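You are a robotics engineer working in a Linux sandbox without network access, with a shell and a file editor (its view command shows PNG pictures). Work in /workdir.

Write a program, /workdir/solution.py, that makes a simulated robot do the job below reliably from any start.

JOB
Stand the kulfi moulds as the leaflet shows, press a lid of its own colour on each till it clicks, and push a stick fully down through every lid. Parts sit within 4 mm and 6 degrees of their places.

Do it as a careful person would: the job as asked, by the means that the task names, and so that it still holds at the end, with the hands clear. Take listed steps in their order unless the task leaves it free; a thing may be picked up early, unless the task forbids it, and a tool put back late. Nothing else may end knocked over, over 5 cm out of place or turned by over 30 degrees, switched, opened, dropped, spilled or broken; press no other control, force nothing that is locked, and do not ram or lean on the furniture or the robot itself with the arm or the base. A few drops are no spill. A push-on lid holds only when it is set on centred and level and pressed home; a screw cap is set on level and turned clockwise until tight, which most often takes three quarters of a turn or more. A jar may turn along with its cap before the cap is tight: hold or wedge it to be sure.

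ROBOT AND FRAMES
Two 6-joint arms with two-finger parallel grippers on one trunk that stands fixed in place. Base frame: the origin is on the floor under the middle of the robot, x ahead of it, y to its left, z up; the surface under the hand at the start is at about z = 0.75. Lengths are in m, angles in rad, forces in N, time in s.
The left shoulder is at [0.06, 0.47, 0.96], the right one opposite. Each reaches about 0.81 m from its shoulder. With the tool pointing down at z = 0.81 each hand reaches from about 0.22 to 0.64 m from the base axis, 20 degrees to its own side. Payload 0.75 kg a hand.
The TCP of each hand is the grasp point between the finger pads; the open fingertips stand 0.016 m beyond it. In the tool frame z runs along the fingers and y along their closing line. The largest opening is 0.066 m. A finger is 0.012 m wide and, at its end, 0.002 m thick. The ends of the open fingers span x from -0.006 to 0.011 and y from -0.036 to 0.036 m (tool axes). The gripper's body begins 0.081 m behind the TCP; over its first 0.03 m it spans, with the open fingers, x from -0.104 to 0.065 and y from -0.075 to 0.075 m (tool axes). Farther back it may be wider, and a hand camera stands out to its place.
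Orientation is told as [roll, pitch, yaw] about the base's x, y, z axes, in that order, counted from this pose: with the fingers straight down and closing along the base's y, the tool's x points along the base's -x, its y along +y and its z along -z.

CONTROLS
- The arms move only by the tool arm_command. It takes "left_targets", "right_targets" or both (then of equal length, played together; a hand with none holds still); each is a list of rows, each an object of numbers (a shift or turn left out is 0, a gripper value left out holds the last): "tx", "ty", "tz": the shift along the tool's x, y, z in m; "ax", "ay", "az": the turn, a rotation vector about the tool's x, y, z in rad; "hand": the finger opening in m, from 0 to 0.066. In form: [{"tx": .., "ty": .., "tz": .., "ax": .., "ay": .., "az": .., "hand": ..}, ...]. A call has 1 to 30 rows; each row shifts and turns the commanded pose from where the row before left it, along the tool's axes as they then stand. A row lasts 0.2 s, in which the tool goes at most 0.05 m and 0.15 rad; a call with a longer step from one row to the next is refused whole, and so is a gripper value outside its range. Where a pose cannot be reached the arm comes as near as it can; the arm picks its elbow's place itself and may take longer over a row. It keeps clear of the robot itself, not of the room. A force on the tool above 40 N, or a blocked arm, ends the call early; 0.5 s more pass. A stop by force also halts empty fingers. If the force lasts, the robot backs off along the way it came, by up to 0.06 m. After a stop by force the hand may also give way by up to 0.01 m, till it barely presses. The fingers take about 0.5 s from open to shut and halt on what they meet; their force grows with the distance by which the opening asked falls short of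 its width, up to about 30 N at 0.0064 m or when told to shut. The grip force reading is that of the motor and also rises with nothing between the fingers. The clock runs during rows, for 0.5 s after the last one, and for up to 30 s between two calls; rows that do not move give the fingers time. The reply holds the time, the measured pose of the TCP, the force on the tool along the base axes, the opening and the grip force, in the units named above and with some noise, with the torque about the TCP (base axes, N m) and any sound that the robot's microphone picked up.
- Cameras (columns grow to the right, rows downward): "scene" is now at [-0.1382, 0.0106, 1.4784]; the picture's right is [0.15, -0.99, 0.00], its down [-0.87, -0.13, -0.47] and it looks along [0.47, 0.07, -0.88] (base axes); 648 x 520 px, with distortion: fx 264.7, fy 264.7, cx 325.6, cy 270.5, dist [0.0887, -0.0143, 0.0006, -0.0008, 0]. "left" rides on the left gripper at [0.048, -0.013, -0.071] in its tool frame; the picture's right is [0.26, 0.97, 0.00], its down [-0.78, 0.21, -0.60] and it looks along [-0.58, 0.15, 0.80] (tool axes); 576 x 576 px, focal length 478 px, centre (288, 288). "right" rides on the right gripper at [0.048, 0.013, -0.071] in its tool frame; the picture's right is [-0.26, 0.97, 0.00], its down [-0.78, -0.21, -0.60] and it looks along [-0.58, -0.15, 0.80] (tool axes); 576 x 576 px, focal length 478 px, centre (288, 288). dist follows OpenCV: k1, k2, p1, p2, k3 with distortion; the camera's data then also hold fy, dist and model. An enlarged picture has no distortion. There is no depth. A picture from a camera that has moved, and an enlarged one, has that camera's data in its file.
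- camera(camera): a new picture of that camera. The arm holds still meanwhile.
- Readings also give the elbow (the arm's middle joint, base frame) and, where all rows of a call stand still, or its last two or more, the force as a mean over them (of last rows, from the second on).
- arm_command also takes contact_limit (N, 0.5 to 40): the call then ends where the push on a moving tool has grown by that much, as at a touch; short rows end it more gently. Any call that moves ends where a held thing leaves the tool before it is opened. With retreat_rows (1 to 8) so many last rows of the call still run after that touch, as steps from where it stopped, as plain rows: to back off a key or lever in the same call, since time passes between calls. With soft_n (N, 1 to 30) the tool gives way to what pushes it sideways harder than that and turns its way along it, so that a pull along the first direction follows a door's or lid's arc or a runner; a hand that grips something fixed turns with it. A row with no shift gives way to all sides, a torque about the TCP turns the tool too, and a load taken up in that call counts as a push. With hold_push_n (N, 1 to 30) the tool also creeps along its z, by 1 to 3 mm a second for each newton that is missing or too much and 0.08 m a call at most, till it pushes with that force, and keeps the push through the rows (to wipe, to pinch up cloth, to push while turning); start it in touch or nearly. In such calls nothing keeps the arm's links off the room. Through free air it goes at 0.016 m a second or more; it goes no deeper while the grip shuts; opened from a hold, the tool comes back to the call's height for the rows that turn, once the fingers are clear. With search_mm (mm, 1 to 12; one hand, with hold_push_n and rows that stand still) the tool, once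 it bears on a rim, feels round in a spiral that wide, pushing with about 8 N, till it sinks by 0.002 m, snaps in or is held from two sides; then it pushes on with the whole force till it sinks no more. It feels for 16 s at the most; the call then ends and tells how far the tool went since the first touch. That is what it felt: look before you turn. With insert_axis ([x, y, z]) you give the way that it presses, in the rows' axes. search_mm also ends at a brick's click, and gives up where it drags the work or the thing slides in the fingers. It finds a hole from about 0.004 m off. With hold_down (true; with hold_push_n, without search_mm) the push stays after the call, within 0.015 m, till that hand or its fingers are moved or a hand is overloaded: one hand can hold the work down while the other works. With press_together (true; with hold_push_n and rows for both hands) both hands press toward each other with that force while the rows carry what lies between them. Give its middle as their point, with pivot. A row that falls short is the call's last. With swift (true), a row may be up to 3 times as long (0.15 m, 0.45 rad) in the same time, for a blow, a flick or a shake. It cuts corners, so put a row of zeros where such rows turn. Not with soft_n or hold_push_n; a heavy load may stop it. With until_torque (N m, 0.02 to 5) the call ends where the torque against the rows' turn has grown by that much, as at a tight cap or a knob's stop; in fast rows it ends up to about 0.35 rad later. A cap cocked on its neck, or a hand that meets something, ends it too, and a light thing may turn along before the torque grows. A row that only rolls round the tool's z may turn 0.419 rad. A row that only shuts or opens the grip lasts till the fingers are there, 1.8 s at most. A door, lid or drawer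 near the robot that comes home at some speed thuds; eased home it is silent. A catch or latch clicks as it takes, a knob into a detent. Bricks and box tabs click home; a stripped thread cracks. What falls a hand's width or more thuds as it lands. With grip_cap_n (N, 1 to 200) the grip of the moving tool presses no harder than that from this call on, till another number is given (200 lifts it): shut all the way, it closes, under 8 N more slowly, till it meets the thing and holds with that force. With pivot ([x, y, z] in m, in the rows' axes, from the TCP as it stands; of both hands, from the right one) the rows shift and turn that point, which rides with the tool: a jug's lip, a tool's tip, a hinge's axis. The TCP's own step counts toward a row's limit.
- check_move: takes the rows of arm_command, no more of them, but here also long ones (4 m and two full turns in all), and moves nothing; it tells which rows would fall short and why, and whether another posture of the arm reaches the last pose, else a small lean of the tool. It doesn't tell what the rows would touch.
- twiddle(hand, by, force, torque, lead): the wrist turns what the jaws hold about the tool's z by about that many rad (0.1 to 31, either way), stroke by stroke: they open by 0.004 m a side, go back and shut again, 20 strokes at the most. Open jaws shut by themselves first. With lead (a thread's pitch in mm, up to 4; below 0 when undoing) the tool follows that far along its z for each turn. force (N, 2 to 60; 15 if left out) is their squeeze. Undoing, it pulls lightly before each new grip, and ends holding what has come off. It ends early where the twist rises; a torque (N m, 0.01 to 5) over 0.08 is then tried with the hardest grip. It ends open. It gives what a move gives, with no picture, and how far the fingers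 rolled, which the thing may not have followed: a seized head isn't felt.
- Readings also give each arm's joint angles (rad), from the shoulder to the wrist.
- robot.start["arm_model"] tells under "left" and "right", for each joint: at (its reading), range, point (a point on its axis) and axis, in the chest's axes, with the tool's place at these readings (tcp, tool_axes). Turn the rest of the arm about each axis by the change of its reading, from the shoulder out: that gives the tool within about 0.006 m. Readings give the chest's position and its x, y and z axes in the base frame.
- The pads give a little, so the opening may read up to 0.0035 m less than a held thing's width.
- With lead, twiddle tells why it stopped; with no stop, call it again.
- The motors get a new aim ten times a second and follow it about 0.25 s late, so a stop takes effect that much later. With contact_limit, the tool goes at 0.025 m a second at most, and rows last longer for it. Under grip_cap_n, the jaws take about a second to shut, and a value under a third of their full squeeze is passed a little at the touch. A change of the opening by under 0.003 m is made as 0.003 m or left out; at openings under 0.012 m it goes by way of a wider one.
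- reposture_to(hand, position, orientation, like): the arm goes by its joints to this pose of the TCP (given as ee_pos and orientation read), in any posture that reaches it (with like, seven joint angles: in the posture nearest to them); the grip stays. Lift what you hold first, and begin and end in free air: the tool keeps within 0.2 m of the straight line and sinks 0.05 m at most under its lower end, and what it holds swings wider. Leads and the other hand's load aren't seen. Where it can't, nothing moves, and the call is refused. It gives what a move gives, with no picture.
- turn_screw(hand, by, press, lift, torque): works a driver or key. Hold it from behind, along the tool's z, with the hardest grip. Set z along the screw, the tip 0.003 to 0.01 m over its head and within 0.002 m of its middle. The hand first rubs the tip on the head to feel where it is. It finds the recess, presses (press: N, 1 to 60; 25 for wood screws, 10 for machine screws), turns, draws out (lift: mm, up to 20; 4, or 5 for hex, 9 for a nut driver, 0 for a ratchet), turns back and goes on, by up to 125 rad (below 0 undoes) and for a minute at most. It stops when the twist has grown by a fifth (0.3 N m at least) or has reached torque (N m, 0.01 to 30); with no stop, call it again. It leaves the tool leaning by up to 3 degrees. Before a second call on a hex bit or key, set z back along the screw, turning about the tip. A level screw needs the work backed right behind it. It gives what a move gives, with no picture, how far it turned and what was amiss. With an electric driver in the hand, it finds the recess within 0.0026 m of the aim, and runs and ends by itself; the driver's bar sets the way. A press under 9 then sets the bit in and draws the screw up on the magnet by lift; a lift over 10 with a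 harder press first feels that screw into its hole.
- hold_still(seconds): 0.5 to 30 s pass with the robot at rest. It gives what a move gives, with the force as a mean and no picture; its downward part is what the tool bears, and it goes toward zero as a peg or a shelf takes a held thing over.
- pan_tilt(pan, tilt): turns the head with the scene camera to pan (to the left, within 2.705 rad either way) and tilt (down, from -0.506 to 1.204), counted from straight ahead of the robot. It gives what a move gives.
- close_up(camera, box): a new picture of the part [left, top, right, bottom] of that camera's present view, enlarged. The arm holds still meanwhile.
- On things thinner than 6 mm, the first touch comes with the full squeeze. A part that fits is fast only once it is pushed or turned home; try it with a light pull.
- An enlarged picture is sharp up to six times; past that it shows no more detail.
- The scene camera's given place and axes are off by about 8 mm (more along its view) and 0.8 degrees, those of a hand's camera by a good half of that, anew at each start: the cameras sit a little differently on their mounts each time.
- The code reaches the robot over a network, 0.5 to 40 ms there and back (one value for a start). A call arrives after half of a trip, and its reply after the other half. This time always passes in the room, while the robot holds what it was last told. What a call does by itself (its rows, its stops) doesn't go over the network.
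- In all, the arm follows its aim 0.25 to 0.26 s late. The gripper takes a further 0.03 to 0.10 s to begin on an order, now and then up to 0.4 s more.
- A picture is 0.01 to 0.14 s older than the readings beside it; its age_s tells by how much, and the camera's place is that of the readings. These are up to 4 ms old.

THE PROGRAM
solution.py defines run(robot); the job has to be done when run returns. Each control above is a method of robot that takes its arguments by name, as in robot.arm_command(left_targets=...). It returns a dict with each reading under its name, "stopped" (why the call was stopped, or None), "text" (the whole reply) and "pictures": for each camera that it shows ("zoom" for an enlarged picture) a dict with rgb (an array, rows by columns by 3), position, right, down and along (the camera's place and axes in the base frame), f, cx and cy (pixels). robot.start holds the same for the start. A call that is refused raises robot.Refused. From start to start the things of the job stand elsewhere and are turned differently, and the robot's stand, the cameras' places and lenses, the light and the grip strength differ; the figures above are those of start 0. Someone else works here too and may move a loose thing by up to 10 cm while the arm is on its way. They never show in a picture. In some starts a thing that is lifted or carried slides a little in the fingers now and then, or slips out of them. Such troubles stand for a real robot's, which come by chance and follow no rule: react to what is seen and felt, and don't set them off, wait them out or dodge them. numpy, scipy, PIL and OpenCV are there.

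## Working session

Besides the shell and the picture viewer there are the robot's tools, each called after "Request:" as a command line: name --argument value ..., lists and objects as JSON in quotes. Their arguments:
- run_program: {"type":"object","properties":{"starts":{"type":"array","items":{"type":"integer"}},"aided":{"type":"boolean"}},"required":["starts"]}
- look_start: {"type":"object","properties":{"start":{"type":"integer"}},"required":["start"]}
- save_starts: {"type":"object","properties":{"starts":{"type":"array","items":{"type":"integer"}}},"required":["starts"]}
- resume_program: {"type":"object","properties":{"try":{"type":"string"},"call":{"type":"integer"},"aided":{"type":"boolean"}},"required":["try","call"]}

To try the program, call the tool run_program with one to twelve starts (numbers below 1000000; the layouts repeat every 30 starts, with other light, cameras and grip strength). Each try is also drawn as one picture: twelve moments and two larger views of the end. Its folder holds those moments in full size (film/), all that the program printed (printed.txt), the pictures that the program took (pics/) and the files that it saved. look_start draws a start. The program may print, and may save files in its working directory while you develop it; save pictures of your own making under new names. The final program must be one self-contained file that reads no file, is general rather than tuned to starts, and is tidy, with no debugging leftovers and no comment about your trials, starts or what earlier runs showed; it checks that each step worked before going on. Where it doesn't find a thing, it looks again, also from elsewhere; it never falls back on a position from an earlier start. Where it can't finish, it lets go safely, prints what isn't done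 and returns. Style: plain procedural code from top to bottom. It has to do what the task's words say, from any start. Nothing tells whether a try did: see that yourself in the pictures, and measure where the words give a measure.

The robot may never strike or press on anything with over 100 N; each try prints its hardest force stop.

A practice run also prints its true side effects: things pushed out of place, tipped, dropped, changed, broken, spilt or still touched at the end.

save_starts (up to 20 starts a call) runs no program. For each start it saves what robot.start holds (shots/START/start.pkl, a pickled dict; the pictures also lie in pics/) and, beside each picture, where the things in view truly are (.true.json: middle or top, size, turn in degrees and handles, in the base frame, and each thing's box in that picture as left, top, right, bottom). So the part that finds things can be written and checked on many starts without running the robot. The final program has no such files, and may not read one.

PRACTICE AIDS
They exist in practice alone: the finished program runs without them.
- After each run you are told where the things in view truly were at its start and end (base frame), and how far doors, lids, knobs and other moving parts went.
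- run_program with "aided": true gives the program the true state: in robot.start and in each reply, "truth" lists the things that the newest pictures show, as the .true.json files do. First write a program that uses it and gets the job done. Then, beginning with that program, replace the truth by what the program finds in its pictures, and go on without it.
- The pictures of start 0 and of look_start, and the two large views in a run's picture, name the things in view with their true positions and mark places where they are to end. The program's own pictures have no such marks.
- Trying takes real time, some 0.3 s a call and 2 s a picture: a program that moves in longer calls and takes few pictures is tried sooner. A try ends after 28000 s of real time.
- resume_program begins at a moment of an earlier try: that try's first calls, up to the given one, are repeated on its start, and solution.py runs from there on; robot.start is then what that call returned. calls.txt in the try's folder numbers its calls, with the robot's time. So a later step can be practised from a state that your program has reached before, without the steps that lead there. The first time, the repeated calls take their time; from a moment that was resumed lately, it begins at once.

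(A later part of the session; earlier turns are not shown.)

```bash
cd /workdir && cat src/f_look.py src/f_survey.py src/g_plan.py
```

```text
# ---------------------------------------------------------------- looking

# How far a part may be from where it is thought to be: on its support, as the hand sees it, and in the fingers.
FLAT = spread(0.002, 0.002, 0.0002, 0.002, 0.002, 0.001)
STANDING = spread(0.002, 0.002, 0.001, 0.005, 0.005, 0.001)
LEANING = spread(0.003, 0.003, 0.003, 0.05, 0.05, 0.001)
SLID = spread(0.006, 0.006, 0.0002, 0.0005, 0.0005, 0.04)
SLIPPED = spread(0.002, 0.0002, 0.002, 0.01, 0.05, 0.01)
FINGER_EDGES = np.array([[8.7, 0.2, 16], [-1.4, 0, 15.2], [11.7, 8.4, 0], [-11.4, 2.7, -14]]) * MM


def cover_hand(view, arm, body):
    """Mask the pixels of the fingers, and of the hand's body if asked."""
    mask = view["mask"]
    groups = [finger_points(arm["opening"], side) for side in (1, -1)]
    if body:
        points = hand_points(arm, arm["opening"])
        groups += [points[(points[:, 2] < -0.05) & (points[:, 2] > -0.1) & (points[:, 0] > -0.05)],
                   points[(points[:, 2] < -0.06) & (np.abs(points[:, 1]) < 0.03)]]
    for points in groups:
        hull = cv2.convexHull(np.clip(project(view, apply(true_pose(arm), points)), -9000, 9000).astype(np.int32))
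        cv2.fillConvexPoly(mask, hull, 1)
        cv2.polylines(mask, [hull], True, 1, 12)


def hand_picture(robot, arm):
    view = make_view(robot.camera(camera=arm["side"])["pictures"][arm["side"]])
    take_pose(arm, view["pose"] @ np.linalg.inv(arm["stated mount"]))
    return view


def calibrate_mount(robot, arm):
    """Find where the hand's camera truly sits from the outline of the open fingertips."""
    view = hand_picture(robot, arm)
    view["pose"] = arm["stated mount"]
    tips = [(FINGER_EDGES + [0, arm["opening"] / 2, 0]) * [1, side, 1] for side in (1, -1)]
    edges = np.concatenate([line(tip[a], tip[b], 0.0013)[1:] for tip in tips for a, b in ((0, 1), (0, 2), (1, 3))])
    motion, _, share = fit(view, lambda T: shifted(edges, T), view["pose"][:3, 3], spread(*[0.0045] * 3, *[0.007] * 3))
    note('mount', arm['side'], twist_of(motion, view["pose"][:3, 3]) * 1000, share)
    if share > 0.7:
        arm["mount"] = np.linalg.inv(motion) @ arm["stated mount"]
    return share > 0.7


def renew(arm, block, kept):
    """Keep only a share of what is known about one block of the arm's errors."""
    keep = np.ones(len(ERRORS))
    keep[block] = kept
    arm["error"] = arm["error"] * keep
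    arm["error spread"] = arm["error spread"] * np.outer(keep, keep) + np.diag((1 - keep ** 2) * ERRORS ** 2)


def absorb(arm, H, measured, covariance):
    prior = H @ arm["error spread"] @ H.T
    gain = arm["error spread"] @ H.T @ np.linalg.inv(prior)
    arm["error"] = arm["error"] + gain @ measured
    arm["error spread"] = arm["error spread"] - gain @ (prior - covariance) @ gain.T


def without(parts, group):
    return [part for part in parts if not any(part is other for other in group)]


def standing(world):
    return [part for part in world["parts"] if not part.get("held")]


def with_contents(world, holder):
    return [holder] + [part for part in standing(world) if part.get("in") is holder]


def shift_group(group, motion):
    for part in group:
        part["pose"] = motion @ part["pose"]


def in_hand(arm):
    """The held part, as a list, with its pose brought up to date."""
    if not arm["holds"]:
        return []
    arm["holds"]["pose"] = true_pose(arm) @ grip_of(arm)
    return [arm["holds"]]


def hand_view(robot, arm):
    view = hand_picture(robot, arm)
    view["pose"] = true_pose(arm) @ arm["mount"]
    cover_hand(view, arm, False)
    return view


def look(view, world, arm):
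    """Correct the arm's estimate, and the view's pose, by the parts in a hand view. False if they don't fit."""
    read, J = kinematics(arm["side"], arm["q"])
    renew(arm, POSTURE, np.exp(-(np.linalg.norm(pose_gap(read, arm["seen at"]) * [1, 1, 1, 0.2, 0.2, 0.2]) + MM) / 0.15))
    arm["seen at"] = read
    view["pose"] = true_pose(arm) @ arm["mount"]
    H, pivot = error_map(J), read[:3, 3]
    near = [part for part in standing(world) if part["kind"] != "leaflet"
            and np.linalg.norm(part["pose"][:2, 3] - pivot[:2]) < 0.3]
    outline = outline_of(view, near, in_hand(arm))
    count = len(outline(np.eye(4)))
    if count < 30:
        note('look: few points')
        return True
    for doubt in (0, 0, 4) if count > 120 else (0, 0):
        prior = arm["error spread"].copy()
        prior[POSTURE, POSTURE] += doubt * spread(*ERRORS[POSTURE])
        motion, covariance, share = fit(view, outline, pivot, H @ prior @ H.T)
        note('look', arm['side'][0], len(outline(motion)), share, twist_of(motion, pivot) * 1000, np.sqrt(np.diag(covariance))[:3] * 1000)
        if share > 0.55:
            break
    show('look', view, outline(motion))
    if share > 0.48:
        arm["error spread"] = prior
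        absorb(arm, H, twist_of(np.linalg.inv(motion), pivot), covariance)
        view["pose"] = true_pose(arm) @ arm["mount"]
    return share > 0.48


def refit(view, world, group, prior, others=()):
    """Correct the poses of a group of parts, as one, by a view. Returns whether they were seen there."""
    outline = outline_of(view, group, without(standing(world), group) + list(others))
    pivot = apply(group[0]["pose"], UP * part_height(group[0]))
    motion, covariance, share = fit(view, outline, pivot, prior)
    note('refit', group[0]['kind'], len(outline(motion)), share, twist_of(motion, pivot) * 1000, np.sqrt(np.diag(covariance))[:3] * 1000)
    show('refit', view, outline(motion))
    if share > 0.5:
        shift_group(group, motion)
    return share > 0.5


def see_held(view, world, arm, from_hand):
    """Correct the pose of the held part by a hand view or a head view. Returns whether it was seen."""
    pose = true_pose(arm)
    H = error_map(kinematics(arm["side"], arm["q"])[1]) * (not from_hand)
    H[:3, 15:18] = H[3:, 18:] = pose[:3, :3]
    outline = outline_of(view, in_hand(arm), standing(world))
    pivot = apply(pose, PAD)
    for doubt in (0, 1, 9) if from_hand else (0,):
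        prior = arm["error spread"].copy()
        prior[GRIP, GRIP] += doubt * SLIPPED
        motion, covariance, share = fit(view, outline, pivot, H @ prior @ H.T)
        note('held', from_hand, len(outline(motion)), share, twist_of(motion, pivot) * 1000, np.sqrt(np.diag(covariance))[:3] * 1000)
        if share > 0.6:
            break
    show('held', view, outline(motion))
    if share > 0.5:
        arm["error spread"] = prior
        absorb(arm, H, twist_of(motion, pivot), covariance)
    return share > 0.5


def head_view(robot, world, point, radius):
    """An enlarged picture from the head's camera of what lies within radius of point."""
    lens = world["lens"]
    d = (apply(np.linalg.inv(world["head fix"]), point) - lens["position"]) @ np.array([lens["right"], lens["down"], lens["along"]]).T
    flat = d[:2] / d[2]
    k1, k2 = lens.get("dist", (0, 0))[:2]
    middle = flat * (1 + k1 * (flat @ flat) + k2 * (flat @ flat) ** 2) * lens["f"] + [lens["cx"], lens["cy"]]
    size = np.array(lens["rgb"].shape[1::-1])
    half = np.minimum(lens["f"] * radius / d[2] * size / size[0], size / 2 - 1)
    middle = np.clip(middle, half, size - half)
    box = [int(round(x)) for x in (*(middle - half), *(middle + half))]
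    view = make_view(robot.close_up(camera="scene", box=box)["pictures"]["zoom"])
    view["pose"] = world["head fix"] @ view["pose"]
    return view



# ---------------------------------------------------------------- finding things with the head's camera

TABLE = (np.array([0.55, 0.0, BOARD]), np.array([0.3, 0.6]))    # middle and half size of the region to search
HEAD = spread(0.008, 0.006, 0.008, 0.012, 0.012, 0.012)
TURNS = np.arange(-42, 43, 6) * DEG
RESTS = {"mould": [(np.eye(4), [0])], "lid": [(np.eye(4), [0])], "stick": []}


def scan(view, group, region, yaws):
    """Likely places on the board for a group of parts, as motions with the best first."""
    middle, half = region
    origin = frame(group[0]["pose"][:3, 3] * [-1, -1, 0])
    steps = np.arange(-0.075, 0.075, 0.005) + 0.0025
    offsets = np.array([[x, y, 0] for x in steps for y in steps])
    outline, found = outline_of(view, group), []
    for x in np.arange(0.075 - half[0], half[0], 0.15) + middle[0]:
        for y in np.arange(0.075 - half[1], half[1], 0.15) + middle[1]:
            for yaw in yaws:
                motion = frame((x, y, 0), turn(UP * yaw)) @ origin
                edges = outline(motion)
                if len(edges) >= 30:
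                    edges = edges[::max(1, len(edges) // 90)]
                    scores = match_scores(view, edges, edges[:, :3] + offsets[:, None], 3)
                    grid = scores.reshape(len(steps), -1)
                    peaks = np.flatnonzero((grid == cv2.dilate(grid, np.ones((7, 7)))) & (grid > 0.1))
                    found += [(scores[k], frame(offsets[k]) @ motion) for k in peaks]
    motions, spots = [], np.zeros((0, 3))
    for score, motion in sorted(found, key=lambda item: -item[0]):
        spot = apply(motion, group[0]["pose"][:3, 3])
        if (np.linalg.norm(spots - spot, axis=1) > 0.02).all():
            motions, spots = motions + [motion], np.r_[spots, [spot]]
    note('scan', group[0]['kind'], np.array(sorted((f[0] for f in found), reverse=True)[:8]) * 100)
    return motions


def close_view(robot, world, part):
    """A sharp head picture that shows the part; one that was taken in this survey serves again."""
    size = max(BOXES.get(part["kind"], [0.07]))
    middle = apply(part["pose"], UP * part_height(part) / 2)
    for view in world["views"]:
        if in_picture(view, project(view, middle), view["f"] * size / np.linalg.norm(middle - view["pose"][:3, 3])):
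            return view
    world["views"].append(head_view(robot, world, middle, max(0.2, 1.4 * size)))
    return world["views"][-1]


def confirm(robot, world, group, prior, least):
    """Fit a group of parts to a close view, and correct their poses if they are seen there."""
    view, pivot = close_view(robot, world, group[0]), group[0]["pose"][:3, 3]
    outline = outline_of(view, group, without(standing(world), group))
    motion, _, share = fit(view, outline, pivot, prior)
    shown = len(outline(motion)) / max(1, len(outline_of(view, group)(motion)))
    note('confirm', group[0]['kind'], pivot * 1000, share, shown, twist_of(motion, pivot) * 1000)
    show('confirm', view, outline(motion))
    if share < least or shown < 0.3:
        return False
    shift_group(group, motion)
    return True


def level_head(robot, world, rack):
    """Find the rack and take it as the datum that corrects the head camera's stated pose."""
    overview = head_view(robot, world, TABLE[0], 0.62)
    for motion in scan(overview, [rack], TABLE, TURNS)[:4]:
        trial = dict(rack, pose=motion @ rack["pose"])
        pivot, lever = trial["pose"][:3, 3], np.eye(6)
        lever[:3, 3:] = np.cross(np.eye(3), pivot - overview["pose"][:3, 3]).T
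        prior, before = lever @ HEAD @ lever.T + SLID, trial["pose"]
        if confirm(robot, world, [trial], prior, 0.55):
            seen = twist_of(trial["pose"] @ np.linalg.inv(before), pivot)
            world["head fix"] = np.linalg.inv(twist(lever @ HEAD @ lever.T @ np.linalg.solve(prior, seen), pivot))
            rack["pose"] = world["head fix"] @ trial["pose"]
            return True
    return False


def colour_of(robot, world, part):
    view = close_view(robot, world, part)
    eye = apply(np.linalg.inv(part["pose"]), view["pose"][:3, 3])
    rings = [arc(UP * z, radius, np.arctan2(eye[1], eye[0]), 1.1) for z, radius in ROUND[part["kind"]]["paint"]]
    points = apply(part["pose"], np.concatenate(rings)[:, :3])
    for other in without(standing(world), [part]):
        points = points[~hidden(points, view["pose"][:3, 3], other)]
    return colour_at(view, points)


def find_holder(robot, world, overview, kind):
    """Look for the rack, a block or the leaflet where it was last seen, and then all over the table."""
    known = [part for part in world["parts"] if part["kind"] == kind]
    if known:
        group = with_contents(world, known[0])
        if confirm(robot, world, group, SLID, 0.6):
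            return True
        world["parts"] = without(world["parts"], group)
    else:
        group = [{"kind": kind, "pose": frame(TABLE[0])}]
        inmate, sockets = SOCKETS.get(kind, (None, []))
        group += [{"kind": inmate, "pose": frame(TABLE[0] + socket), "in": group[0]} for socket in sockets]
    heading = np.arctan2(*group[0]["pose"][1::-1, 0])
    for motion in scan(overview, group, (TABLE[0] + [0.15 * (kind == "leaflet"), 0, 0], TABLE[1]), TURNS - heading)[:5]:
        trial = [dict(part, pose=motion @ part["pose"]) for part in group]
        if confirm(robot, world, trial, SLID, 0.6):
            shift_group(group, trial[0]["pose"] @ np.linalg.inv(group[0]["pose"]))
            world["parts"] += group
            return True
    return False


def missing(world, kind):
    return len(HOLES) - sum(part["kind"] == kind for part in world["parts"])


def seats(world, kind):
    """Where a part of this kind may sit in or on another: the holder and the pose."""
    for part in standing(world):
        if SOCKETS.get(part["kind"], [None])[0] == kind:
            yield from ((part, part["pose"] @ frame(socket)) for socket in SOCKETS[part["kind"]][1])
    yield from ((None, world["rack"]["pose"] @ frame(hole + UP * HOME[kind])) for hole in HOLES)


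def part_at(world, kind, pose):
    return next((part for part in standing(world) if part["kind"] == kind
                 and np.linalg.norm(part["pose"][:3, 3] - pose[:3, 3]) < 0.015), None)


def add_if_seen(robot, world, part, prior):
    seen = confirm(robot, world, [part], prior, 0.6 if part["kind"] == "stick" else 0.7)
    if seen and part["kind"] != "stick":
        seen = part["colour"] = colour_of(robot, world, part)
    if seen:
        world["parts"].append(part)
    return bool(seen)


def find_loose(robot, world, overview, kind):
    """Add the parts of this kind that are not known yet, from the board or from a seat."""
    for rest, yaws in RESTS[kind]:
        model, tries = {"kind": kind, "pose": frame(TABLE[0]) @ rest}, 0
        for motion in scan(overview, [model], TABLE, yaws)[:40] if missing(world, kind) else []:
            part = {"kind": kind, "pose": motion @ model["pose"]}
            middle = apply(part["pose"], UP * part_height(part) / 2)
            if clearance(middle[None], obstacles(world)) < 0.7 * ROUND[kind]["radius"] \
                    or any(hidden(middle[None] + UP * 0.01, overview["pose"][:3, 3], p)[0]
                           for p in standing(world) if p["kind"] != "stick"):
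                continue
            tries += not add_if_seen(robot, world, part, SLID)
            if tries == 6 or not missing(world, kind):
                break
    for holder, pose in list(seats(world, kind)):
        if missing(world, kind) and not part_at(world, kind, pose):
            add_if_seen(robot, world, {"kind": kind, "pose": pose, "in": holder}, FLAT)


def read_leaflet(robot, world):
    """The colours that the leaflet's view from above gives the holes, or None."""
    leaflet = next(part for part in world["parts"] if part["kind"] == "leaflet")
    view = head_view(robot, world, apply(leaflet["pose"] @ CARD, DISCS.mean(0)), 0.15)
    colours = [colour_at(view, apply(leaflet["pose"] @ CARD, arc(disc, 0.0065)[:, :3])) for disc in DISCS]
    return colours if all(colours) else None


def survey(robot, world, pan):
    """Find all things anew from the head. Returns whether the rack, the leaflet and every part were seen."""
    robot.pan_tilt(pan=pan, tilt=0.85)
    world["lens"], world["views"] = robot.camera(camera="scene")["pictures"]["scene"], []
    if not world["rack"]:
        rack = {"kind": "rack", "pose": frame(TABLE[0])}
        if not level_head(robot, world, rack):
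            return False
        world["parts"], world["rack"], world["views"] = [rack], rack, []
    overview = head_view(robot, world, world["rack"]["pose"][:3, 3] + [0.03, 0, 0], 0.62)
    found = [find_holder(robot, world, overview, kind) for kind in BOXES]
    for part in standing(world):
        if part["kind"] in ROUND and part.get("in") is not world["rack"] and not confirm(robot, world, [part], FLAT, 0.5):
            world["parts"] = without(world["parts"], [part])
    for kind in ROUND:
        find_loose(robot, world, overview, kind)
    for part in standing(world):
        if part["kind"] in ("mould", "lid") and not part.get("colour"):
            part["colour"] = colour_of(robot, world, part)
    if found[-1] and not world["colours"]:
        world["colours"] = read_leaflet(robot, world)
    return found[0] and bool(world["colours"]) and not any(missing(world, kind) for kind in ROUND)


def look_round(robot, world):
    """Survey the table with the hands out of the way; where something is missing, again with the head turned."""
    park(robot, world, world["arms"])
    for pan in (0.0, 0.25, -0.25):
        done = survey(robot, world, pan)
        note('SURVEY', done, [missing(world, kind) for kind in ROUND])
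        if done:
            break


# ---------------------------------------------------------------- choosing how to carry a part

# For each kind: the heights at which to grip it, the opening to approach with, and how far it must rise to come free.
GRIPS = {"mould": ((0.086,), OPEN, 0.050), "lid": ((0.0115,), OPEN, 0.025), "stick": ((0.070, 0.095, 0.120), 0.026, 0.040)}
TILTS = np.array([20, 12, 28, 4, 36, 44, 50, 56, -8, 62, 68]) * DEG
DETOUR = 8      # the cost of setting a part down on the way, for the other arm to take


def plan(world, arm, part, source, target, rise):
    """The cheapest way for the arm to take the part from source and set it on target, coming from rise above that."""
    heights, opening, lift = GRIPS[part["kind"]]
    prisms = obstacles(world, part, *below(world, target))
    best = {"cost": np.inf}
    for height in heights:
        for tilt in TILTS:
            cost = ((tilt - 18 * DEG) / (16 * DEG)) ** 2 + (height - heights[0]) / 0.02
            if cost < best["cost"]:
                cost += stance(arm, target + UP * height, tilt, opening, rise, prisms)[0]
            if cost < best["cost"]:
                here, take = stance(arm, source + UP * height, tilt, opening, lift, prisms)
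                if cost + here < best["cost"]:
                    best = {"cost": cost + here, "arm": arm, "part": part, "take": take, "height": height, "via": None}
    return best


def below(world, target):
    """The mould, if any, that a lid or stick at target belongs to."""
    return [part for part in standing(world) if part["kind"] == "mould" and np.linalg.norm(part["pose"][:2, 3] - target[:2]) < 0.01]


def free_spots(world):
    """Free places among the things on the board, those first that suit both arms."""
    corners = [apply(part["pose"], np.multiply(BOXES[part["kind"]], (a, b, 0)))[:2]
               for part in world["parts"] if part["kind"] in BOXES for a in (-1, 1) for b in (-1, 1)]
    hull, prisms, spots = cv2.convexHull(np.float32(corners)), obstacles(world), []
    rated = []
    for spot in (np.array([x, y, BOARD]) for x in np.arange(0.25, 0.65, 0.005) for y in np.arange(-0.2, 0.21, 0.01)):
        inside = cv2.pointPolygonTest(hull, spot[:2].tolist(), True)
        if inside > 0.003 and clearance(spot[None], prisms) > 0.047:
            rated.append((max(np.linalg.norm(spot - s) for s in SHOULDERS.values()) - 1.5 * min(inside, 0.03), spot))
    for _, spot in sorted(rated, key=lambda item: item[0]):
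        if len(spots) < 6 and all(np.linalg.norm(spot - other) > 0.035 for other in spots):
            spots.append(spot)
    return spots


def choose(world, parts, target, rise):
    """The best way to bring one of the parts to target, directly or by way of a free spot."""
    def best_of(part, source, target, rise):
        return min((plan(world, arm, part, source, target, rise) for arm in world["arms"]), key=lambda way: way["cost"])

    best = min((best_of(part, part["pose"][:3, 3], target, rise) for part in parts), key=lambda way: way["cost"])
    if best["cost"] > 1.5 * DETOUR and parts[0]["kind"] != "stick":
        for spot in free_spots(world):
            rest = best_of(parts[0], spot, target, rise)["cost"] + DETOUR
            for part in parts:
                if rest < best["cost"] and not part.get("relayed"):
                    way = best_of(part, part["pose"][:3, 3], spot, 0.02)
                    if way["cost"] + rest < best["cost"]:
                        best = dict(way, cost=way["cost"] + rest, via=spot)
    return best
```

```bash
cd /workdir && cat src/h_act.py src/i_job.py dev/hooks.py dev/sm.sh build.sh
```

```text
# ---------------------------------------------------------------- picking up and setting down

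def go_to(robot, world, arm, pose):
    goal = posture(arm, pose)
    return travel(robot, world, arm, solve(arm, pose, arm["q"]) if goal is None else goal)


def park(robot, world, arms):
    for arm in arms:
        if not arm["parked"]:
            shoulder = SHOULDERS[arm["side"]]
            point = shoulder + [0.30, np.copysign(0.02, shoulder[1]), 0.10]
            tilt = grip_tilt(arm) if arm["holds"] else 10 * DEG
            arm["parked"] = go_to(robot, world, arm, tool_pose(point, 0, tilt))


def viewpoint(world, arm, pose):
    """A pose a little back from pose and well clear of everything, from which the hand's camera sees the place."""
    pose, prisms = pose @ frame(-0.04 * UP), obstacles(world)
    while clearance(apply(pose, hand_points(arm, arm["opening"])), prisms) < 0.016 + np.sqrt(arm["error spread"][8, 8]):
        pose = raised(pose, 0.005)
    return within_reach(arm, pose)


def pads_on(part, height, R):
    return frame(apply(part["pose"], UP * height) - R @ PAD, R)


def get_bearings(robot, world, arm, pose):
    """Before an arm's first task: calibrate its camera, and correct it by a wide view from above pose."""
    for rise in (0.08, 0.05, 0.11):
        go_to(robot, world, arm, within_reach(arm, raised(pose @ frame(-0.04 * UP), rise)))
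        if calibrate_mount(robot, arm) and look(hand_view(robot, arm), world, arm):
            return True
    arm["mount"] = arm["stated mount"]
    return False


def sight(robot, world, arm, part, prior):
    view = hand_view(robot, arm)
    return look(view, world, arm) and refit(view, world, [part], prior)


def grasp(robot, world, arm, part, height, R):
    """Close the fingers on the part at that height. Returns whether it is between them."""
    park(robot, world, without(world["arms"], [arm]))
    if arm["opening"] < OPEN - 2 * MM:
        set_fingers(robot, arm, OPEN)
    above = viewpoint(world, arm, pads_on(part, height, R))
    if arm["mount"] is arm["stated mount"] and not get_bearings(robot, world, arm, above):
        return False
    if not (go_to(robot, world, arm, above) and sight(robot, world, arm, part, STANDING)):
        return False
    if GRIPS[part["kind"]][1] < OPEN:
        set_fingers(robot, arm, GRIPS[part["kind"]][1])
    if not (go_to(robot, world, arm, raised(pads_on(part, height, R), 0.006)) and sight(robot, world, arm, part, STANDING)):
        return False
    settle(robot, arm, pads_on(part, height, true_pose(arm)[:3, :3]), 1.2 * MM, PAD)
    note('pre-close', miss_at(arm, pads_on(part, height, true_pose(arm)[:3, :3]), PAD) * 1000)
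    return close_on(robot, arm, part, height)


def close_on(robot, arm, part, height):
    arm["grip"] = np.linalg.inv(true_pose(arm)) @ part["pose"]
    arm["grip"][1, 3] -= apply(arm["grip"], UP * height)[1]
    renew(arm, GRIP, 0)
    set_fingers(robot, arm, 0)
    arm["holds"], part["held"], part["in"] = part, True, None
    return still_holds(arm)


def still_holds(arm):
    """Whether the fingers are as far apart as the held part is wide; if not, the part counts as let go."""
    if arm["holds"] and not 0.45 < arm["opening"] / (2 * ROUND[arm["holds"]["kind"]]["radius"]) < 1.2:
        note('LOST', arm["opening"])
        in_hand(arm)[0]["held"], arm["holds"] = False, None
    return bool(arm["holds"])


def pick_up(robot, world, way):
    arm, part = way["arm"], way["part"]
    if not grasp(robot, world, arm, part, way["height"], way["take"][:3, :3]):
        return False
    move(robot, arm, raised(true_pose(arm), GRIPS[part["kind"]][2]), free=False)
    return still_holds(arm) and see_held(hand_view(robot, arm), world, arm, True)


def grip_tilt(arm):
    """How far the fingers lean when the held part is upright."""
    axis = grip_of(arm)[:3, 2]
    return np.arctan2(-axis[0], -axis[2])


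def holding_at(arm, foot, R=None):
    """The TCP's pose that stands the held part upright with its foot there."""
    grip, R = grip_of(arm), true_pose(arm)[:3, :3] if R is None else R
    R = Rotation.align_vectors([UP], [R @ grip[:3, 2]])[0].as_matrix() @ R
    return frame(foot - R @ grip[:3, 3], R)


def hover(robot, world, arm, base, point, gap, tolerance):
    """Hold the part upright, with its foot by gap above a point of base, and check that with both cameras."""
    part = arm["holds"]
    target = apply(base["pose"], point)
    pads = target + UP * apply(np.linalg.inv(grip_of(arm)), PAD)[2]
    pose = stance(arm, pads, grip_tilt(arm), GRIPS[part["kind"]][1], gap, obstacles(world, *below(world, target)))[1]
    if pose is None or not go_to(robot, world, arm, within_reach(arm, holding_at(arm, target + UP * (gap + 0.02), pose[:3, :3]))):
        return False
    for attempt in range(5):
        if not still_holds(arm):
            return False
        head = head_view(robot, world, target + UP * 0.03, 0.2 if attempt == 0 else 0.12)
        cover_hand(head, arm, True)
        if attempt == 0 and not refit(head, world, with_contents(world, world["rack"]), SLID, in_hand(arm)):
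            return False
        view = hand_view(robot, arm)
        seen = look(view, world, arm)
        if base["kind"] in ROUND:
            refit(head, world, [base], FLAT, in_hand(arm))
            refit(view, world, [base], STANDING, in_hand(arm))
        seen = see_held(view, world, arm, True) and seen
        seen = see_held(head, world, arm, False) or seen
        target = apply(base["pose"], point)
        miss = in_hand(arm)[0]["pose"][:3, 3] - target - UP * gap
        note('hover', attempt, seen, miss * 1000, 'grip', arm['error'][GRIP] * 1000)
        tell(robot, part, base)
        if not seen:
            return False
        if attempt and np.linalg.norm(miss * [1, 1, 0.2]) < tolerance * (1 + attempt / 4):
            return True
        settle(robot, arm, holding_at(arm, target + UP * gap), tolerance * 0.7, grip_of(arm)[:3, 3])
    return False


def lower(robot, arm, foot):
    """Lower the held part straight down to foot. Returns how far short of that it stays."""
    move(robot, arm, holding_at(arm, foot), pace=0.007, free=False)
    if not still_holds(arm):
        return np.inf
    note('lower', (in_hand(arm)[0]["pose"][:3, 3] - foot) * 1000)
    return in_hand(arm)[0]["pose"][2, 3] - foot[2]


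def let_go(robot, arm, pose, holder):
    """Open the fingers; the part is then expected at pose."""
    part, arm["holds"] = arm["holds"], None
    part.update({"held": False, "pose": pose, "in": holder})
    set_fingers(robot, arm, min(OPEN, arm["opening"] + 0.004))
    set_fingers(robot, arm, GRIPS[part["kind"]][1])
    return part


def sits_right(robot, world, arm, part, most_off, most_lean):
    """Look whether a part that was just let go stands where it is expected."""
    view, trial = hand_view(robot, arm), dict(part)
    look(view, world, arm)
    if not refit(view, {"parts": without(world["parts"], [part])}, [trial], LEANING):
        return False
    top = UP * part_height(part)
    off, lean = apply(trial["pose"], top) - apply(part["pose"], top), np.arccos(min(1, trial["pose"][2, 2]))
    note('sits', off * 1000, lean / DEG)
    tell(robot, trial)
    right = np.linalg.norm(off) < most_off and lean < most_lean
    part["pose"] = frame(off * [1, 1, 0]) @ part["pose"] if right else trial["pose"]
    return right


def set_on_board(robot, world, arm, spot):
    board = {"kind": "board", "pose": frame(spot)}
    if not hover(robot, world, arm, board, np.zeros(3), 0.010, 0.003) or lower(robot, arm, spot - UP * 0.003) > 0.008:
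        return False
    part = let_go(robot, arm, frame(in_hand(arm)[0]["pose"][:3, 3] * [1, 1, 0] + UP * BOARD), None)
    part["relayed"] = True
    move(robot, arm, true_pose(arm) @ frame(-0.025 * UP))
    return sits_right(robot, world, arm, part, 0.008, 5 * DEG)


def fetch(robot, world, kind, colour, target, rise):
    """Get a fitting part into a hand that can bring it to target. Returns that arm, or None."""
    for arm in world["arms"]:
        if arm["holds"]:
            return arm
    for _ in range(2):
        parts = [part for part in world["parts"] if part["kind"] == kind and part.get("colour") == colour
                 and part.get("in") is not world["rack"]]
        parts = [part for part in parts if np.linalg.norm(part["pose"][:2, 3] - target[:2]) < 0.03] or parts
        way = choose(world, parts, target, rise) if parts else {"cost": np.inf}
        if way["cost"] == np.inf:
            return None
        note('PLAN', kind, colour, way['arm']['side'], np.degrees(np.arccos(-way['take'][2, 2])), way['cost'], way['via'] is not None and way['via'] * 1000)
        if not pick_up(robot, world, way):
            return None
        if way["via"] is None:
            return way["arm"]
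        if not set_on_board(robot, world, way["arm"], way["via"]):
            return None
    return None


def press(robot, arm, pose, levels):
    """From pose, push straight down with each force in turn till something clicks. Returns whether it did."""
    q, clicks, force = solve(arm, pose, arm["q"]), arm["clicks"], 0
    for level in levels:
        reply = drive(robot, arm, [q] * 4, free=False, push=np.interp(range(4), (-1, 2), (force, level)))
        force = level
        note('press', level, pose_gap(true_pose(arm), pose) * 1000, np.array(reply[arm['side'] + '_force']))
        if reply["stopped"] or arm["clicks"] > clicks or true_pose(arm)[2, 3] < pose[2, 3] - 0.012:
            break
    drive(robot, arm, [q] * 3, free=False, push=[force / 2 * (not reply["stopped"]), 0, 0])
    return arm["clicks"] > clicks


# ---------------------------------------------------------------- the steps of the job

FINGER_CORNER = np.array([0.008, 0.0, 0.016])


def stand_mould(robot, world, place):
    rack, point = world["rack"], place["hole"] + UP * HOME["mould"]
    there = part_at(world, "mould", rack["pose"] @ frame(point))
    if there and there["colour"] == place["colour"]:
        place["mould"], there["in"] = there, rack
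        return True
    arm = fetch(robot, world, "mould", place["colour"], apply(rack["pose"], point), 0.07)
    if not (arm and hover(robot, world, arm, rack, point, 0.068, 0.002)):
        return False
    home = apply(rack["pose"], point)
    if any(lower(robot, arm, home + UP * height) > 0.006 for height in (0.045, 0.012, -0.002)):
        return False
    mould = let_go(robot, arm, frame(home), rack)
    move(robot, arm, true_pose(arm) @ frame(-0.025 * UP))
    if not sits_right(robot, world, arm, mould, 0.004, 5 * DEG):
        mould["in"] = None
        return False
    place["mould"] = mould
    return True


def press_lid(robot, world, place):
    mould, rim = place["mould"], UP * ROUND["mould"]["height"]
    arm = fetch(robot, world, "lid", place["colour"], apply(mould["pose"], rim) - UP * 0.008, 0.025)
    if not (arm and hover(robot, world, arm, mould, rim, 0.012, 0.001)):
        return False
    home = apply(mould["pose"], rim) + UP * (HOME["lid"] - HOME["mould"]) - rim
    clicks = arm["clicks"]
    if any(lower(robot, arm, home + UP * height) > 0.009 for height in (0.008, -0.002)):
        return False
    lid = let_go(robot, arm, frame(home), world["rack"])
    R, top = true_pose(arm)[:3, :3], UP * ROUND["lid"]["height"]
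    move(robot, arm, frame(apply(lid["pose"], top) + UP * 0.014 - R @ FINGER_CORNER, R))
    if not sits_right(robot, world, arm, lid, 0.003, 4 * DEG):
        lid["in"] = None
        return False
    set_fingers(robot, arm, 0.024)
    for _ in range(3):
        pose = frame(apply(lid["pose"], top) - R @ FINGER_CORNER, R)
        settle(robot, arm, raised(pose, 0.005), 0.0015, FINGER_CORNER)
        if arm["clicks"] > clicks or press(robot, arm, pose, (6, 14, 19, 24, 29)):
            break
    move(robot, arm, raised(pose, 0.016), free=False)
    set_fingers(robot, arm, OPEN)
    if arm["clicks"] == clicks:
        lid["in"] = None
        return False
    place["lid"] = lid
    return True


def push_stick(robot, world, place):
    lid, grip = place["lid"], 0.125
    there = part_at(world, "stick", lid["pose"] @ frame(UP * (HOME["stick"] - HOME["lid"])))
    if there:
        place["stick"], there["in"] = there, world["rack"]
        return True
    arm = fetch(robot, world, "stick", None, apply(lid["pose"], UP * -0.016), 0.05)
    if not (arm and hover(robot, world, arm, lid, UP * BOSS, 0.007, 0.001)):
        return False
    mouth = apply(lid["pose"], UP * BOSS)
    home = mouth * [1, 1, 0] + UP * (BOARD + HOME["stick"])
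    depth = min(apply(np.linalg.inv(grip_of(arm)), PAD)[2] - 0.02, mouth[2] - home[2])
    if any(lower(robot, arm, mouth - UP * down) > 0.0055 for down in (0.009, 0.018, depth)):
        return False
    stick = let_go(robot, arm, frame(home), world["rack"])
    settle(robot, arm, pads_on(stick, grip, true_pose(arm)[:3, :3]), 0.0015, PAD)
    held = close_on(robot, arm, stick, grip)
    if held:
        press(robot, arm, true_pose(arm), (5, 9))
    stick.update({"held": False, "pose": frame(home), "in": world["rack"] if held else None})
    arm["holds"] = None
    set_fingers(robot, arm, GRIPS["stick"][1])
    move(robot, arm, raised(true_pose(arm), 0.025))
    if held:
        place["stick"] = stick
    return held


def put_away(robot, world, arm):
    """Lower what the arm holds onto a free spot of the board and let go."""
    spots = free_spots(world)
    spot = min(spots, key=lambda spot: np.linalg.norm(spot - SHOULDERS[arm["side"]]))
    if not set_on_board(robot, world, arm, spot) and arm["holds"]:
        go_to(robot, world, arm, within_reach(arm, holding_at(arm, spot + UP * 0.012)))
        for height in np.arange(0.006, -0.02, -0.004):
            if lower(robot, arm, spot + UP * height) > 0.004:
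                break
        if arm["holds"]:
            let_go(robot, arm, in_hand(arm)[0]["pose"], None)


def recover(robot, world, drop):
    """After a step went wrong: get the hands clear and look at everything again."""
    for arm in world["arms"]:
        if not still_holds(arm) and arm["opening"] < GRIPS["stick"][1]:
            set_fingers(robot, arm, GRIPS["stick"][1])
    look_round(robot, world)
    for arm in world["arms"]:
        if drop and arm["holds"]:
            put_away(robot, world, arm)


def do_job(robot, world, places):
    needs = "colour"
    for kind, step in (("mould", stand_mould), ("lid", press_lid), ("stick", push_stick)):
        for place in places:
            for attempt in range(6 if needs in place else 0):
                done = step(robot, world, place)
                note('STEP', kind, place["name"], attempt, done)
                if done:
                    break
                recover(robot, world, attempt == 5 or (attempt == 2 and kind != "stick"))
        needs = kind


def run(robot):
    robot = Spy(robot)
    world = {"arms": [make_arm(robot, side) for side in SHOULDERS], "parts": [], "head fix": np.eye(4),
             "rack": None, "colours": None}
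    look_round(robot, world)
    if not (world["rack"] and world["colours"]):
        print("Nothing is done: the rack or the leaflet was not found.")
        return
    names = [f"{row} {column}" for column in ("left", "middle", "right") for row in ("far", "near")]
    places = [{"hole": hole, "colour": colour, "name": name} for hole, colour, name in zip(HOLES, world["colours"], names)]
    do_job(robot, world, places)
    park(robot, world, world["arms"])
    show('end', head_view(robot, world, world['rack']['pose'][:3, 3] + UP * .08, .17), [])
    undone = [f"{kind} ({place['name']})" for place in places for kind in ROUND if kind not in place]
    print("Not done: " + ", ".join(undone) if undone else "All six moulds stand with their lids and sticks.")

import pickle, time
np.set_printoptions(precision=2,suppress=True,linewidth=200)
DBG={'n':0,'log':open('log.txt','w'),'calls':0}
def note(*a):
    DBG['log'].write(f"[{DBG['calls']}] "+' '.join(np.array2string(np.asarray(x),precision=1,floatmode='fixed').replace('  ',' ') if isinstance(x,np.ndarray) else f'{x:.4g}' if isinstance(x,float) else str(x) for x in a)+'\n'); DBG['log'].flush()
def show(tag,v,e):
    im=np.clip(v['image'][:,:,::-1],0,255).astype(np.uint8).copy()
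    if 'mask' in v:
        cs,_=cv2.findContours(v['mask'],cv2.RETR_LIST,cv2.CHAIN_APPROX_SIMPLE); cv2.drawContours(im,cs,-1,(255,0,255),1)
    if len(e):
        o,s,a=find_edges(v,e,2)
        for u,oo,ss in zip(project(v,e[:,:3]),o,s):
            cv2.circle(im,tuple(np.round(u*16).astype(int).tolist()),16,(255,60,0) if ss>0 and abs(oo)<1 else (0,0,255),-1,cv2.LINE_AA,4)
    if im.shape[0]==576: im=im[::-1,::-1]
    DBG['n']+=1; cv2.imwrite(f"d{DBG['calls']:04d}_{DBG['n']%100:02d}_{tag}.jpg",im)
class Spy:
    def __init__(s,r): s.r=r; s.start=r.start; s.Refused=r.Refused; s.truth=None
    def __getattr__(s,n):
        f=getattr(s.r,n)
        def g(*a,**k):
            DBG['calls']+=1; r=f(*a,**k)
            if r.get('truth'): s.truth=r['truth']
            extra=[l for l in r.get('text','').split('\n') if not l.startswith(('t:','left','right','chest','head')) and l.strip()]
            if n=='arm_command' and (r['stopped'] or extra): note('  >>',r['stopped'],extra)
            return r
        return g
def truth_of(robot,part):
    c=apply(part['pose'],UP*{'mould':.05,'lid':.01,'stick':.0675}[part['kind']])
    t=min((t for t in robot.truth or [] if part['kind'] in t['name']),key=lambda t:np.linalg.norm(t['centre']-c),default=None)
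    return t,(None if t is None else (c-t['centre'])*1000)
def tell(robot,part,base=None):
    t,e=truth_of(robot,part)
    if t:
        b=truth_of(robot,base)[1] if base and base['kind'] in ROUND else None
        note('TRUTH',t['name'],'est-true',e,'base',b,'tilt',t['tilt'],'est tilt',float(np.degrees(np.arccos(min(1,part['pose'][2,2])))),t['foot_top_z'])
def _dump(name):
    f=globals()[name]
    def g(view,*a,**k):
        blob=pickle.dumps(({k:v for k,v in view.items() if k in('pose','f','centre','mask')},np.clip(view['image'],0,255).astype(np.uint8),[{k:v for k,v in x.items() if k not in('views','lens')} if isinstance(x,dict) else x for x in a]))
        r=f(view,*a,**k)
        if not r and DBG.setdefault('dumps',0)<25 and (name!='see_held' or a[-1]) and (name!='refit' or len(a[1])>1 or len(a)<4):
            DBG['dumps']+=1; open(f"f{DBG['calls']:04d}_{name}.pkl",'wb').write(blob)
        return r
    globals()[name]=g
for _n in ('look','refit','see_held'): _dump(_n)
_settle=settle
def settle(robot,arm,target,tol,point=(0,0,0)):
    n=DBG['calls']; r=_settle(robot,arm,target,tol,point); note('settle',r,DBG['calls']-n,miss_at(arm,target,point)*1000); return r
#!/bin/bash
# summary of a run log: failed steps with the lines before
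f=$1/log.txt; n=${2:-6}; m=${3:-2}
grep -c "" $f; grep ">>" $f | grep -v "None \['heard: snap'\]" | cut -c1-200 | head -8
grep -v "confirm\|colour\|scan" $f | grep -B$n -m$m "STEP.*False" | cut -c1-170
#!/bin/bash
# usage: build.sh [experiment file]
cat src/[a-y]_*.py dev/hooks.py "$@" > solution.py
python3 -m py_compile solution.py
```

```bash
cd /workdir && ls runs | tail -20; for s in 38 39 40; do echo "=== $s"; grep "STEP\|PLAN" runs/017_start$s/log.txt | cut -c1-100 | tail -n +1 | awk '{printf "%s | ", $0} END {print ""}' | cut -c1-3500; done
```

```text
012_start10
013_start0
014_start0
014_start8
015_start16
015_start31
015_start36
015_start4
015_start5
015_start9
016_start0
016_start8
017_start38
017_start39
017_start40
017_start41
017_start42
017_start43
018_start41
019_start41
=== 38
[13] PLAN mould green left 20 14.74 [505.0 70.0 759.0] | [38] PLAN mould green right 50 6.303 False | [50] STEP mould far left 0 False | [59] STEP mould far left 1 False | [67] STEP mould far left 2 False | [87] PLAN mould green right 62 11.06 False | [125] STEP mould far left 3 True | [125] PLAN mould green left 44 11.61 False | [150] STEP mould near left 0 True | [150] PLAN mould yellow left 28 11.1 [485.0 40.0 759.0] | [170] PLAN mould yellow right 44 2.73 False | [193] STEP mould far middle 0 True | [193] PLAN mould yellow left 20 8.888 [475.0  0.0 759.0] | [216] PLAN mould yellow right 28 0.4345 False | [240] STEP mould near middle 0 True | [240] PLAN mould pink left 20 9.326 [480.0 40.0 759.0] | [261] PLAN mould pink right 36 1.44 False | [283] STEP mould far right 0 True | [283] PLAN mould pink left 28 8.725 [475.0 -40.0 759.0] | [304] PLAN mould pink right 20 0.3042 False | [329] STEP mould near right 0 True | [329] STEP lid far left 0 False | [338] STEP lid far left 1 False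 | [346] STEP lid far left 2 False | [354] STEP lid far left 3 False | [362] STEP lid far left 4 False | [370] STEP lid far left 5 False | [378] PLAN lid green right 36 4.565 False | [410] STEP lid near left 0 True | [410] PLAN lid yellow right 44 6.796 False | [427] STEP lid far middle 0 False | [458] STEP lid far middle 1 True | [458] PLAN lid yellow right 28 6.042 False | [494] STEP lid near middle 0 True | [494] PLAN lid pink right 36 6.164 False | [550] STEP lid far right 0 True | [550] PLAN lid pink right 12 8.605 False | [586] STEP lid near right 0 True | [586] PLAN stick None right 50 4.811 False | [599] STEP stick near left 0 False | [609] PLAN stick None right 50 5.236 False | [624] STEP stick near left 1 False | [634] PLAN stick None right 50 4.956 False | [653] STEP stick near left 2 False | [664] PLAN stick None right 50 4.892 False | [679] STEP stick near left 3 False | [691] PLAN stick None right 50 4.89 False | [708] STEP stick near left 4 False | [719] PLAN stick None right 50 4.961 False | [722] STEP stick near left 5 False | [731] PLAN stick None right 50 4.908 False | [734] STEP stick far middle 0 False | [743] PLAN stick None right 50 4.908 False | [746] STEP stick far middle 1 False | [755] PLAN stick None right 50 4.903 False | [758] STEP stick far middle 2 False | [767] PLAN stick None right 50 4.902 False | [770] STEP stick far middle 3 False | [779] PLAN stick None right 50 4.895 False | [782] STEP stick far middle 4 False | [791] PLAN stick None right 50 4.886 False | [794] STEP stick far middle 5 False | [803] PLAN stick None right 28 1.482 False | [805] STEP stick near middle 0 False | [814] PLAN stick None right 28 1.482 False | [816] STEP stick near middle 1 False | [825] PLAN stick None right 28 1.482 False | [827] STEP stick near middle 2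 False | [836] PLAN stick None right 28 1.482 False | [838] STEP stick near middle 3 False | [847] PLAN stick None right 28 1.482 False | [849] STEP stick near middle 4 False | [858] PLAN stick None right 28 1.482 False | [860] STEP stick near middle 5 False | [869] PLAN stick None right 36 3.292 False | [871] STEP stick far right 0 False | [880] PLAN stick None right 36 3.291 False | [882] STEP stick far right 1 False | [891] PLAN stick None right 36 3.293 False | [893] STEP stick far right 2 False | [902] PLAN stick None right 36 3.291 False | [904] STEP stick far right 3 False | [913] PLAN stick None right 36 3.292 False | [915] STEP stick far right 4 False | [924] PLAN stick None right 36 
=== 39
[13] PLAN mould green left 20 13.4 [510.0 30.0 759.0] | [35] PLAN mould green right 50 4.526 False | [62] STEP mould far left 0 True | [62] PLAN mould green left 20 14.38 [490.0  0.0 759.0] | [87] PLAN mould green right 28 0.4317 False | [109] STEP mould near left 0 True | [109] PLAN mould yellow left 20 9.552 [510.0 30.0 759.0] | [129] PLAN mould yellow right 36 1.328 False | [151] STEP mould far middle 0 False | [174] STEP mould far middle 1 True | [174] PLAN mould yellow left 36 9.374 [480.0 -40.0 759.0] | [196] PLAN mould yellow right 20 0.05941 False | [222] STEP mould near middle 0 True | [222] PLAN mould pink left 28 8.974 [490.0  0.0 759.0] | [242] PLAN mould pink right 28 0.5774 False | [266] STEP mould far right 0 True | [266] PLAN mould pink left 28 8.992 [480.0 -40.0 759.0] | [286] PLAN mould pink right 12 0.2654 False | [308] STEP mould near right 0 True | [308] PLAN lid green right 44 14.9 False | [338] STEP lid far left 0 True | [338] PLAN lid green right 28 0.5693 False | [371] STEP lid near left 0 True | [371] PLAN lid yellow right 36 2.744 False | [405] STEP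 lid far middle 0 True | [405] PLAN lid yellow right 12 4.829 False | [433] STEP lid near middle 0 True | [433] PLAN lid pink right 36 2.963 False | [461] STEP lid far right 0 True | [461] PLAN lid pink right 20 5.249 False | [496] STEP lid near right 0 True | [496] PLAN stick None right 50 5.637 False | [510] STEP stick far left 0 False | [520] PLAN stick None right 50 4.345 False | [540] STEP stick far left 1 False | [550] PLAN stick None right 50 5.654 False | [570] STEP stick far left 2 False | [580] PLAN stick None right 50 5.63 False | [601] STEP stick far left 3 False | [611] PLAN stick None right 50 5.654 False | [632] STEP stick far left 4 False | [642] PLAN stick None right 50 5.66 False | [662] STEP stick far left 5 False | [672] PLAN stick None right 28 2.809 False | [675] STEP stick near left 0 False | [683] PLAN stick None right 28 2.672 False | [685] STEP stick near left 1 False | [693] PLAN stick None right 28 2.663 False | [695] STEP stick near left 2 False | [703] PLAN stick None right 28 2.661 False | [705] STEP stick near left 3 False | [713] PLAN stick None right 28 2.656 False | [715] STEP stick near left 4 False | [723] PLAN stick None right 28 2.657 False | [728] STEP stick near left 5 False | [736] PLAN stick None right 36 3.81 False | [739] STEP stick far middle 0 False | [762] PLAN stick None right 36 3.156 False | [767] STEP stick far middle 1 False | [791] STEP stick far middle 2 False | [813] STEP stick far middle 3 False | [837] STEP stick far middle 4 False | [860] STEP stick far middle 5 False | [884] STEP stick near middle 0 False | [908] STEP stick near middle 1 False | [932] STEP stick near middle 2 False | [955] STEP stick near middle 3 False | [978] STEP stick near middle 4 False | [1002] STEP stick near middle 5 False | [1026] STEP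 stick far right 0 False | [1049] STEP stick far right 1 False | [1073] STEP stick far right 2 False | [1096] STEP stick far right 3 False | [1120] STEP stick far right 4 False | [1143] STEP stick far right 5 False | [1166] STEP stick near right 0 False | [1190] STEP stick near right 1 False | [1214] STEP stick near right 2 False | [1238] STEP stick near right 3 False | [1261] STEP stick near right 4 False | [1285] STEP stick near right 5 False | 
=== 40
[14] PLAN mould green left 56 10.61 False | [42] STEP mould far left 0 True | [42] PLAN mould green left 36 5.273 False | [66] STEP mould near left 0 True | [66] PLAN mould yellow left 20 14.06 [490.0 80.0 759.0] | [85] PLAN mould yellow right 50 6.038 False | [119] STEP mould far middle 0 True | [119] PLAN mould yellow left 20 10.01 [485.0 40.0 759.0] | [139] PLAN mould yellow right 36 1.474 False | [162] STEP mould near middle 0 True | [162] PLAN mould pink left 20 10.69 [485.0 80.0 759.0] | [182] PLAN mould pink right 44 2.673 False | [190] STEP mould far right 0 False | [201] PLAN mould pink right 44 2.669 False | [224] STEP mould far right 1 True | [224] PLAN mould pink left 28 9.521 [485.0 -40.0 759.0] | [246] PLAN mould pink right 20 0.7348 False | [271] STEP mould near right 0 True | [271] PLAN lid green right 28 20.87 [485.0 40.0 759.0] | [297] PLAN lid green left 50 11.6 False | [325] STEP lid far left 0 True | [325] PLAN lid green right 28 12.14 [485.0  0.0 759.0] | [337] STEP lid near left 0 False | [346] STEP lid near left 1 False | [354] STEP lid near left 2 False | [374] PLAN lid green left 36 1.628 False | [407] STEP lid near left 3 True | [407] PLAN lid yellow right 50 12.2 False | [410] STEP lid far middle 0 False | [419] PLAN lid yellow right 50 17.42 False | [431] STEP lid far middle 1 False | [464] STEP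 lid far middle 2 True | [464] PLAN lid yellow right 36 1.814 False | [505] STEP lid near middle 0 True | [505] PLAN lid pink right 44 3.834 False | [536] STEP lid far right 0 True | [536] PLAN lid pink right 20 7.356 False | [571] STEP lid near right 0 True | [571] PLAN stick None left 56 7.099 False | [604] STEP stick far left 0 True | [604] PLAN stick None right 50 5.09 False | [618] STEP stick near left 0 False | [627] PLAN stick None right 50 4.99 False | [641] STEP stick near left 1 False | [650] PLAN stick None right 50 5.348 False | [664] STEP stick near left 2 False | [675] PLAN stick None right 50 5.624 False | [678] STEP stick near left 3 False | [687] PLAN stick None right 50 5.174 False | [689] STEP stick near left 4 False | [698] PLAN stick None right 50 5.152 False | [700] STEP stick near left 5 False | [708] PLAN stick None right 56 5.795 False | [710] STEP stick far middle 0 False | [718] PLAN stick None right 56 5.767 False | [721] STEP stick far middle 1 False | [729] PLAN stick None right 56 5.768 False | [732] STEP stick far middle 2 False | [740] PLAN stick None right 56 5.767 False | [743] STEP stick far middle 3 False | [751] PLAN stick None right 56 5.769 False | [754] STEP stick far middle 4 False | [762] PLAN stick None right 56 5.769 False | [765] STEP stick far middle 5 False | [773] PLAN stick None right 36 3.449 False | [776] STEP stick near middle 0 False | [784] PLAN stick None right 36 3.45 False | [787] STEP stick near middle 1 False | [795] PLAN stick None right 36 3.45 False | [798] STEP stick near middle 2 False | [806] PLAN stick None right 36 3.451 False | [809] STEP stick near middle 3 False | [817] PLAN stick None right 36 3.451 False | [820] STEP stick near middle 4 False | [828] PLAN stick None right 36 3.451 False | [831] STEP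 stick near middle 5 False | [839] PLAN stick None right 50 4.608 False | [842] STEP stick far right 0 False | [850] PLAN stick None right 50 4.607 False | [853] STEP stick far right 1 False | [861] PLAN stick None right 50 4.608 False | [864] STEP stick far right 2 False | [872] PLAN stick None right 50 4.606 False | [875] STEP stick far right 3 False
```

```bash
cd /workdir && grep -v "confirm\|colour\|scan" runs/017_start38/log.txt | awk -F'[][]' '$2>=586 && $2<=735' | cut -c1-175 | head -120
```

```text
[586] STEP lid near right 0 True
[586] PLAN stick None right 50 4.811 False
[588] look r 257 0.5642 [ 1.0 -2.8 0.6 1.5 3.9 7.3] [0.4 0.2 0.2]
[588] refit stick 34 0.7353 [-0.1 -0.1 0.1 0.4 0.1 -0.0] [1.5 0.3 0.6]
[591] look r 224 0.6875 [-1.3 2.2 0.3 7.5 0.2 5.5] [0.4 0.2 0.1]
[591] refit stick 39 0.7949 [-0.5 0.1 -0.0 -0.2 -0.0 0.0] [1.7 0.3 0.5]
[598] settle False 7 [-27.5  3.5 63.4]
[598] pre-close [-27.5  3.5 63.4]
[599] LOST 0
[599] STEP stick near left 0 False
[609] SURVEY True [0, 0, 0]
[609] PLAN stick None right 50 5.236 False
[612] look r 338 0.6083 [-0.4 -1.9 -0.6 -6.7 1.6 -7.9] [0.3 0.1 0.2]
[612] refit stick 69 0.5652 [-0.4 -0.0 -0.3 -0.1 0.0 -0.0] [1.9 0.3 0.4]
[616] look r 184 0.712 [ 0.1 -0.2 1.3 0.6 2.8 2.7] [0.3 0.1 0.3]
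[616] refit stick 62 0.7258 [-0.4 -0.1 -0.0 0.1 0.1 0.0] [1.9 0.3 1.0]
[623] settle False 7 [-37.7 -0.6  6.3]
[623] pre-close [-37.7 -0.6  6.3]
[624] LOST 0
[624] STEP stick near left 1 False
[634] SURVEY True [0, 0, 0]
[634] PLAN stick None right 50 4.956 False
[637] look r 363 0.7383 [ 0.0 0.5 -1.4 0.8 0.1 -4.1] [0.4 0.2 0.3]
[637] refit stick 76 0.7105 [0.2 0.2 0.9 0.3 0.1 0.0] [1.9 0.4 0.4]
[641] look r 343 0.6997 [ 0.1 -0.1 -0.6 1.6 -1.2 -0.4] [0.4 0.2 0.4]
[641] refit stick 76 0.7368 [-0.5 -0.1 -0.2 0.4 0.2 0.0] [1.9 0.4 0.4]
[652] settle False 11 [-58.9 -17.7 60.1]
[652] pre-close [-58.9 -17.7 60.1]
[653] LOST 0
[653] STEP stick near left 2 False
[664] SURVEY True [0, 0, 0]
[664] PLAN stick None right 50 4.892 False
[667] look r 232 0.8707 [ 0.2 1.1 1.1 3.8 -5.8 7.1] [0.6 0.3 0.3]
[667] refit stick 64 0.8125 [-0.2 0.0 0.0 1.4 0.2 0.0] [1.9 0.3 0.4]
[671] look r 147 0.7755 [-0.1 -1.3 -0.5 -2.9 3.4 -3.8] [0.8 0.3 1.3]
[671] refit stick 39 0.641 [-0.2 -0.0 0.0 -0.1 0.0 0.0] [2.0 0.4 1.0]
[678] settle False 7 [-47.2 -25.0 32.7]
[678] pre-close [-47.2 -25.0 32.7]
[679] LOST 0
[679] STEP stick near left 3 False
[691] SURVEY True [0, 0, 0]
[691] PLAN stick None right 50 4.89 False
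[694] look r 182 0.7473 [-0.6 -0.1 -0.2 -1.5 6.9 1.4] [0.9 0.4 0.3]
[694] refit stick 51 0.7059 [ 0.0 -0.1 0.2 0.1 -0.0 0.0] [1.7 0.4 0.5]
[697] look r 156 0.7885 [-0.4 0.1 0.6 0.1 0.3 -0.4] [0.7 0.3 0.3]
[697] refit stick 41 0.878 [-0.2 -0.0 0.1 0.3 0.0 0.0] [1.6 0.4 0.5]
[707] settle False 10 [-58.4 -28.8 60.5]
[707] pre-close [-58.4 -28.8 60.5]
[708] LOST 0
[708] STEP stick near left 4 False
[719] SURVEY True [0, 0, 0]
[719] PLAN stick None right 50 4.961 False
[722] look: few points
[722] refit stick 0 0 [0.0 0.0 0.0 0.0 0.0 0.0] [2.0 2.0 1.0]
[722] STEP stick near left 5 False
[731] SURVEY True [0, 0, 0]
[731] PLAN stick None right 50 4.908 False
[734] look: few points
[734] refit stick 0 0 [0.0 0.0 0.0 0.0 0.0 0.0] [2.0 2.0 1.0]
[734] STEP stick far middle 0 False
```

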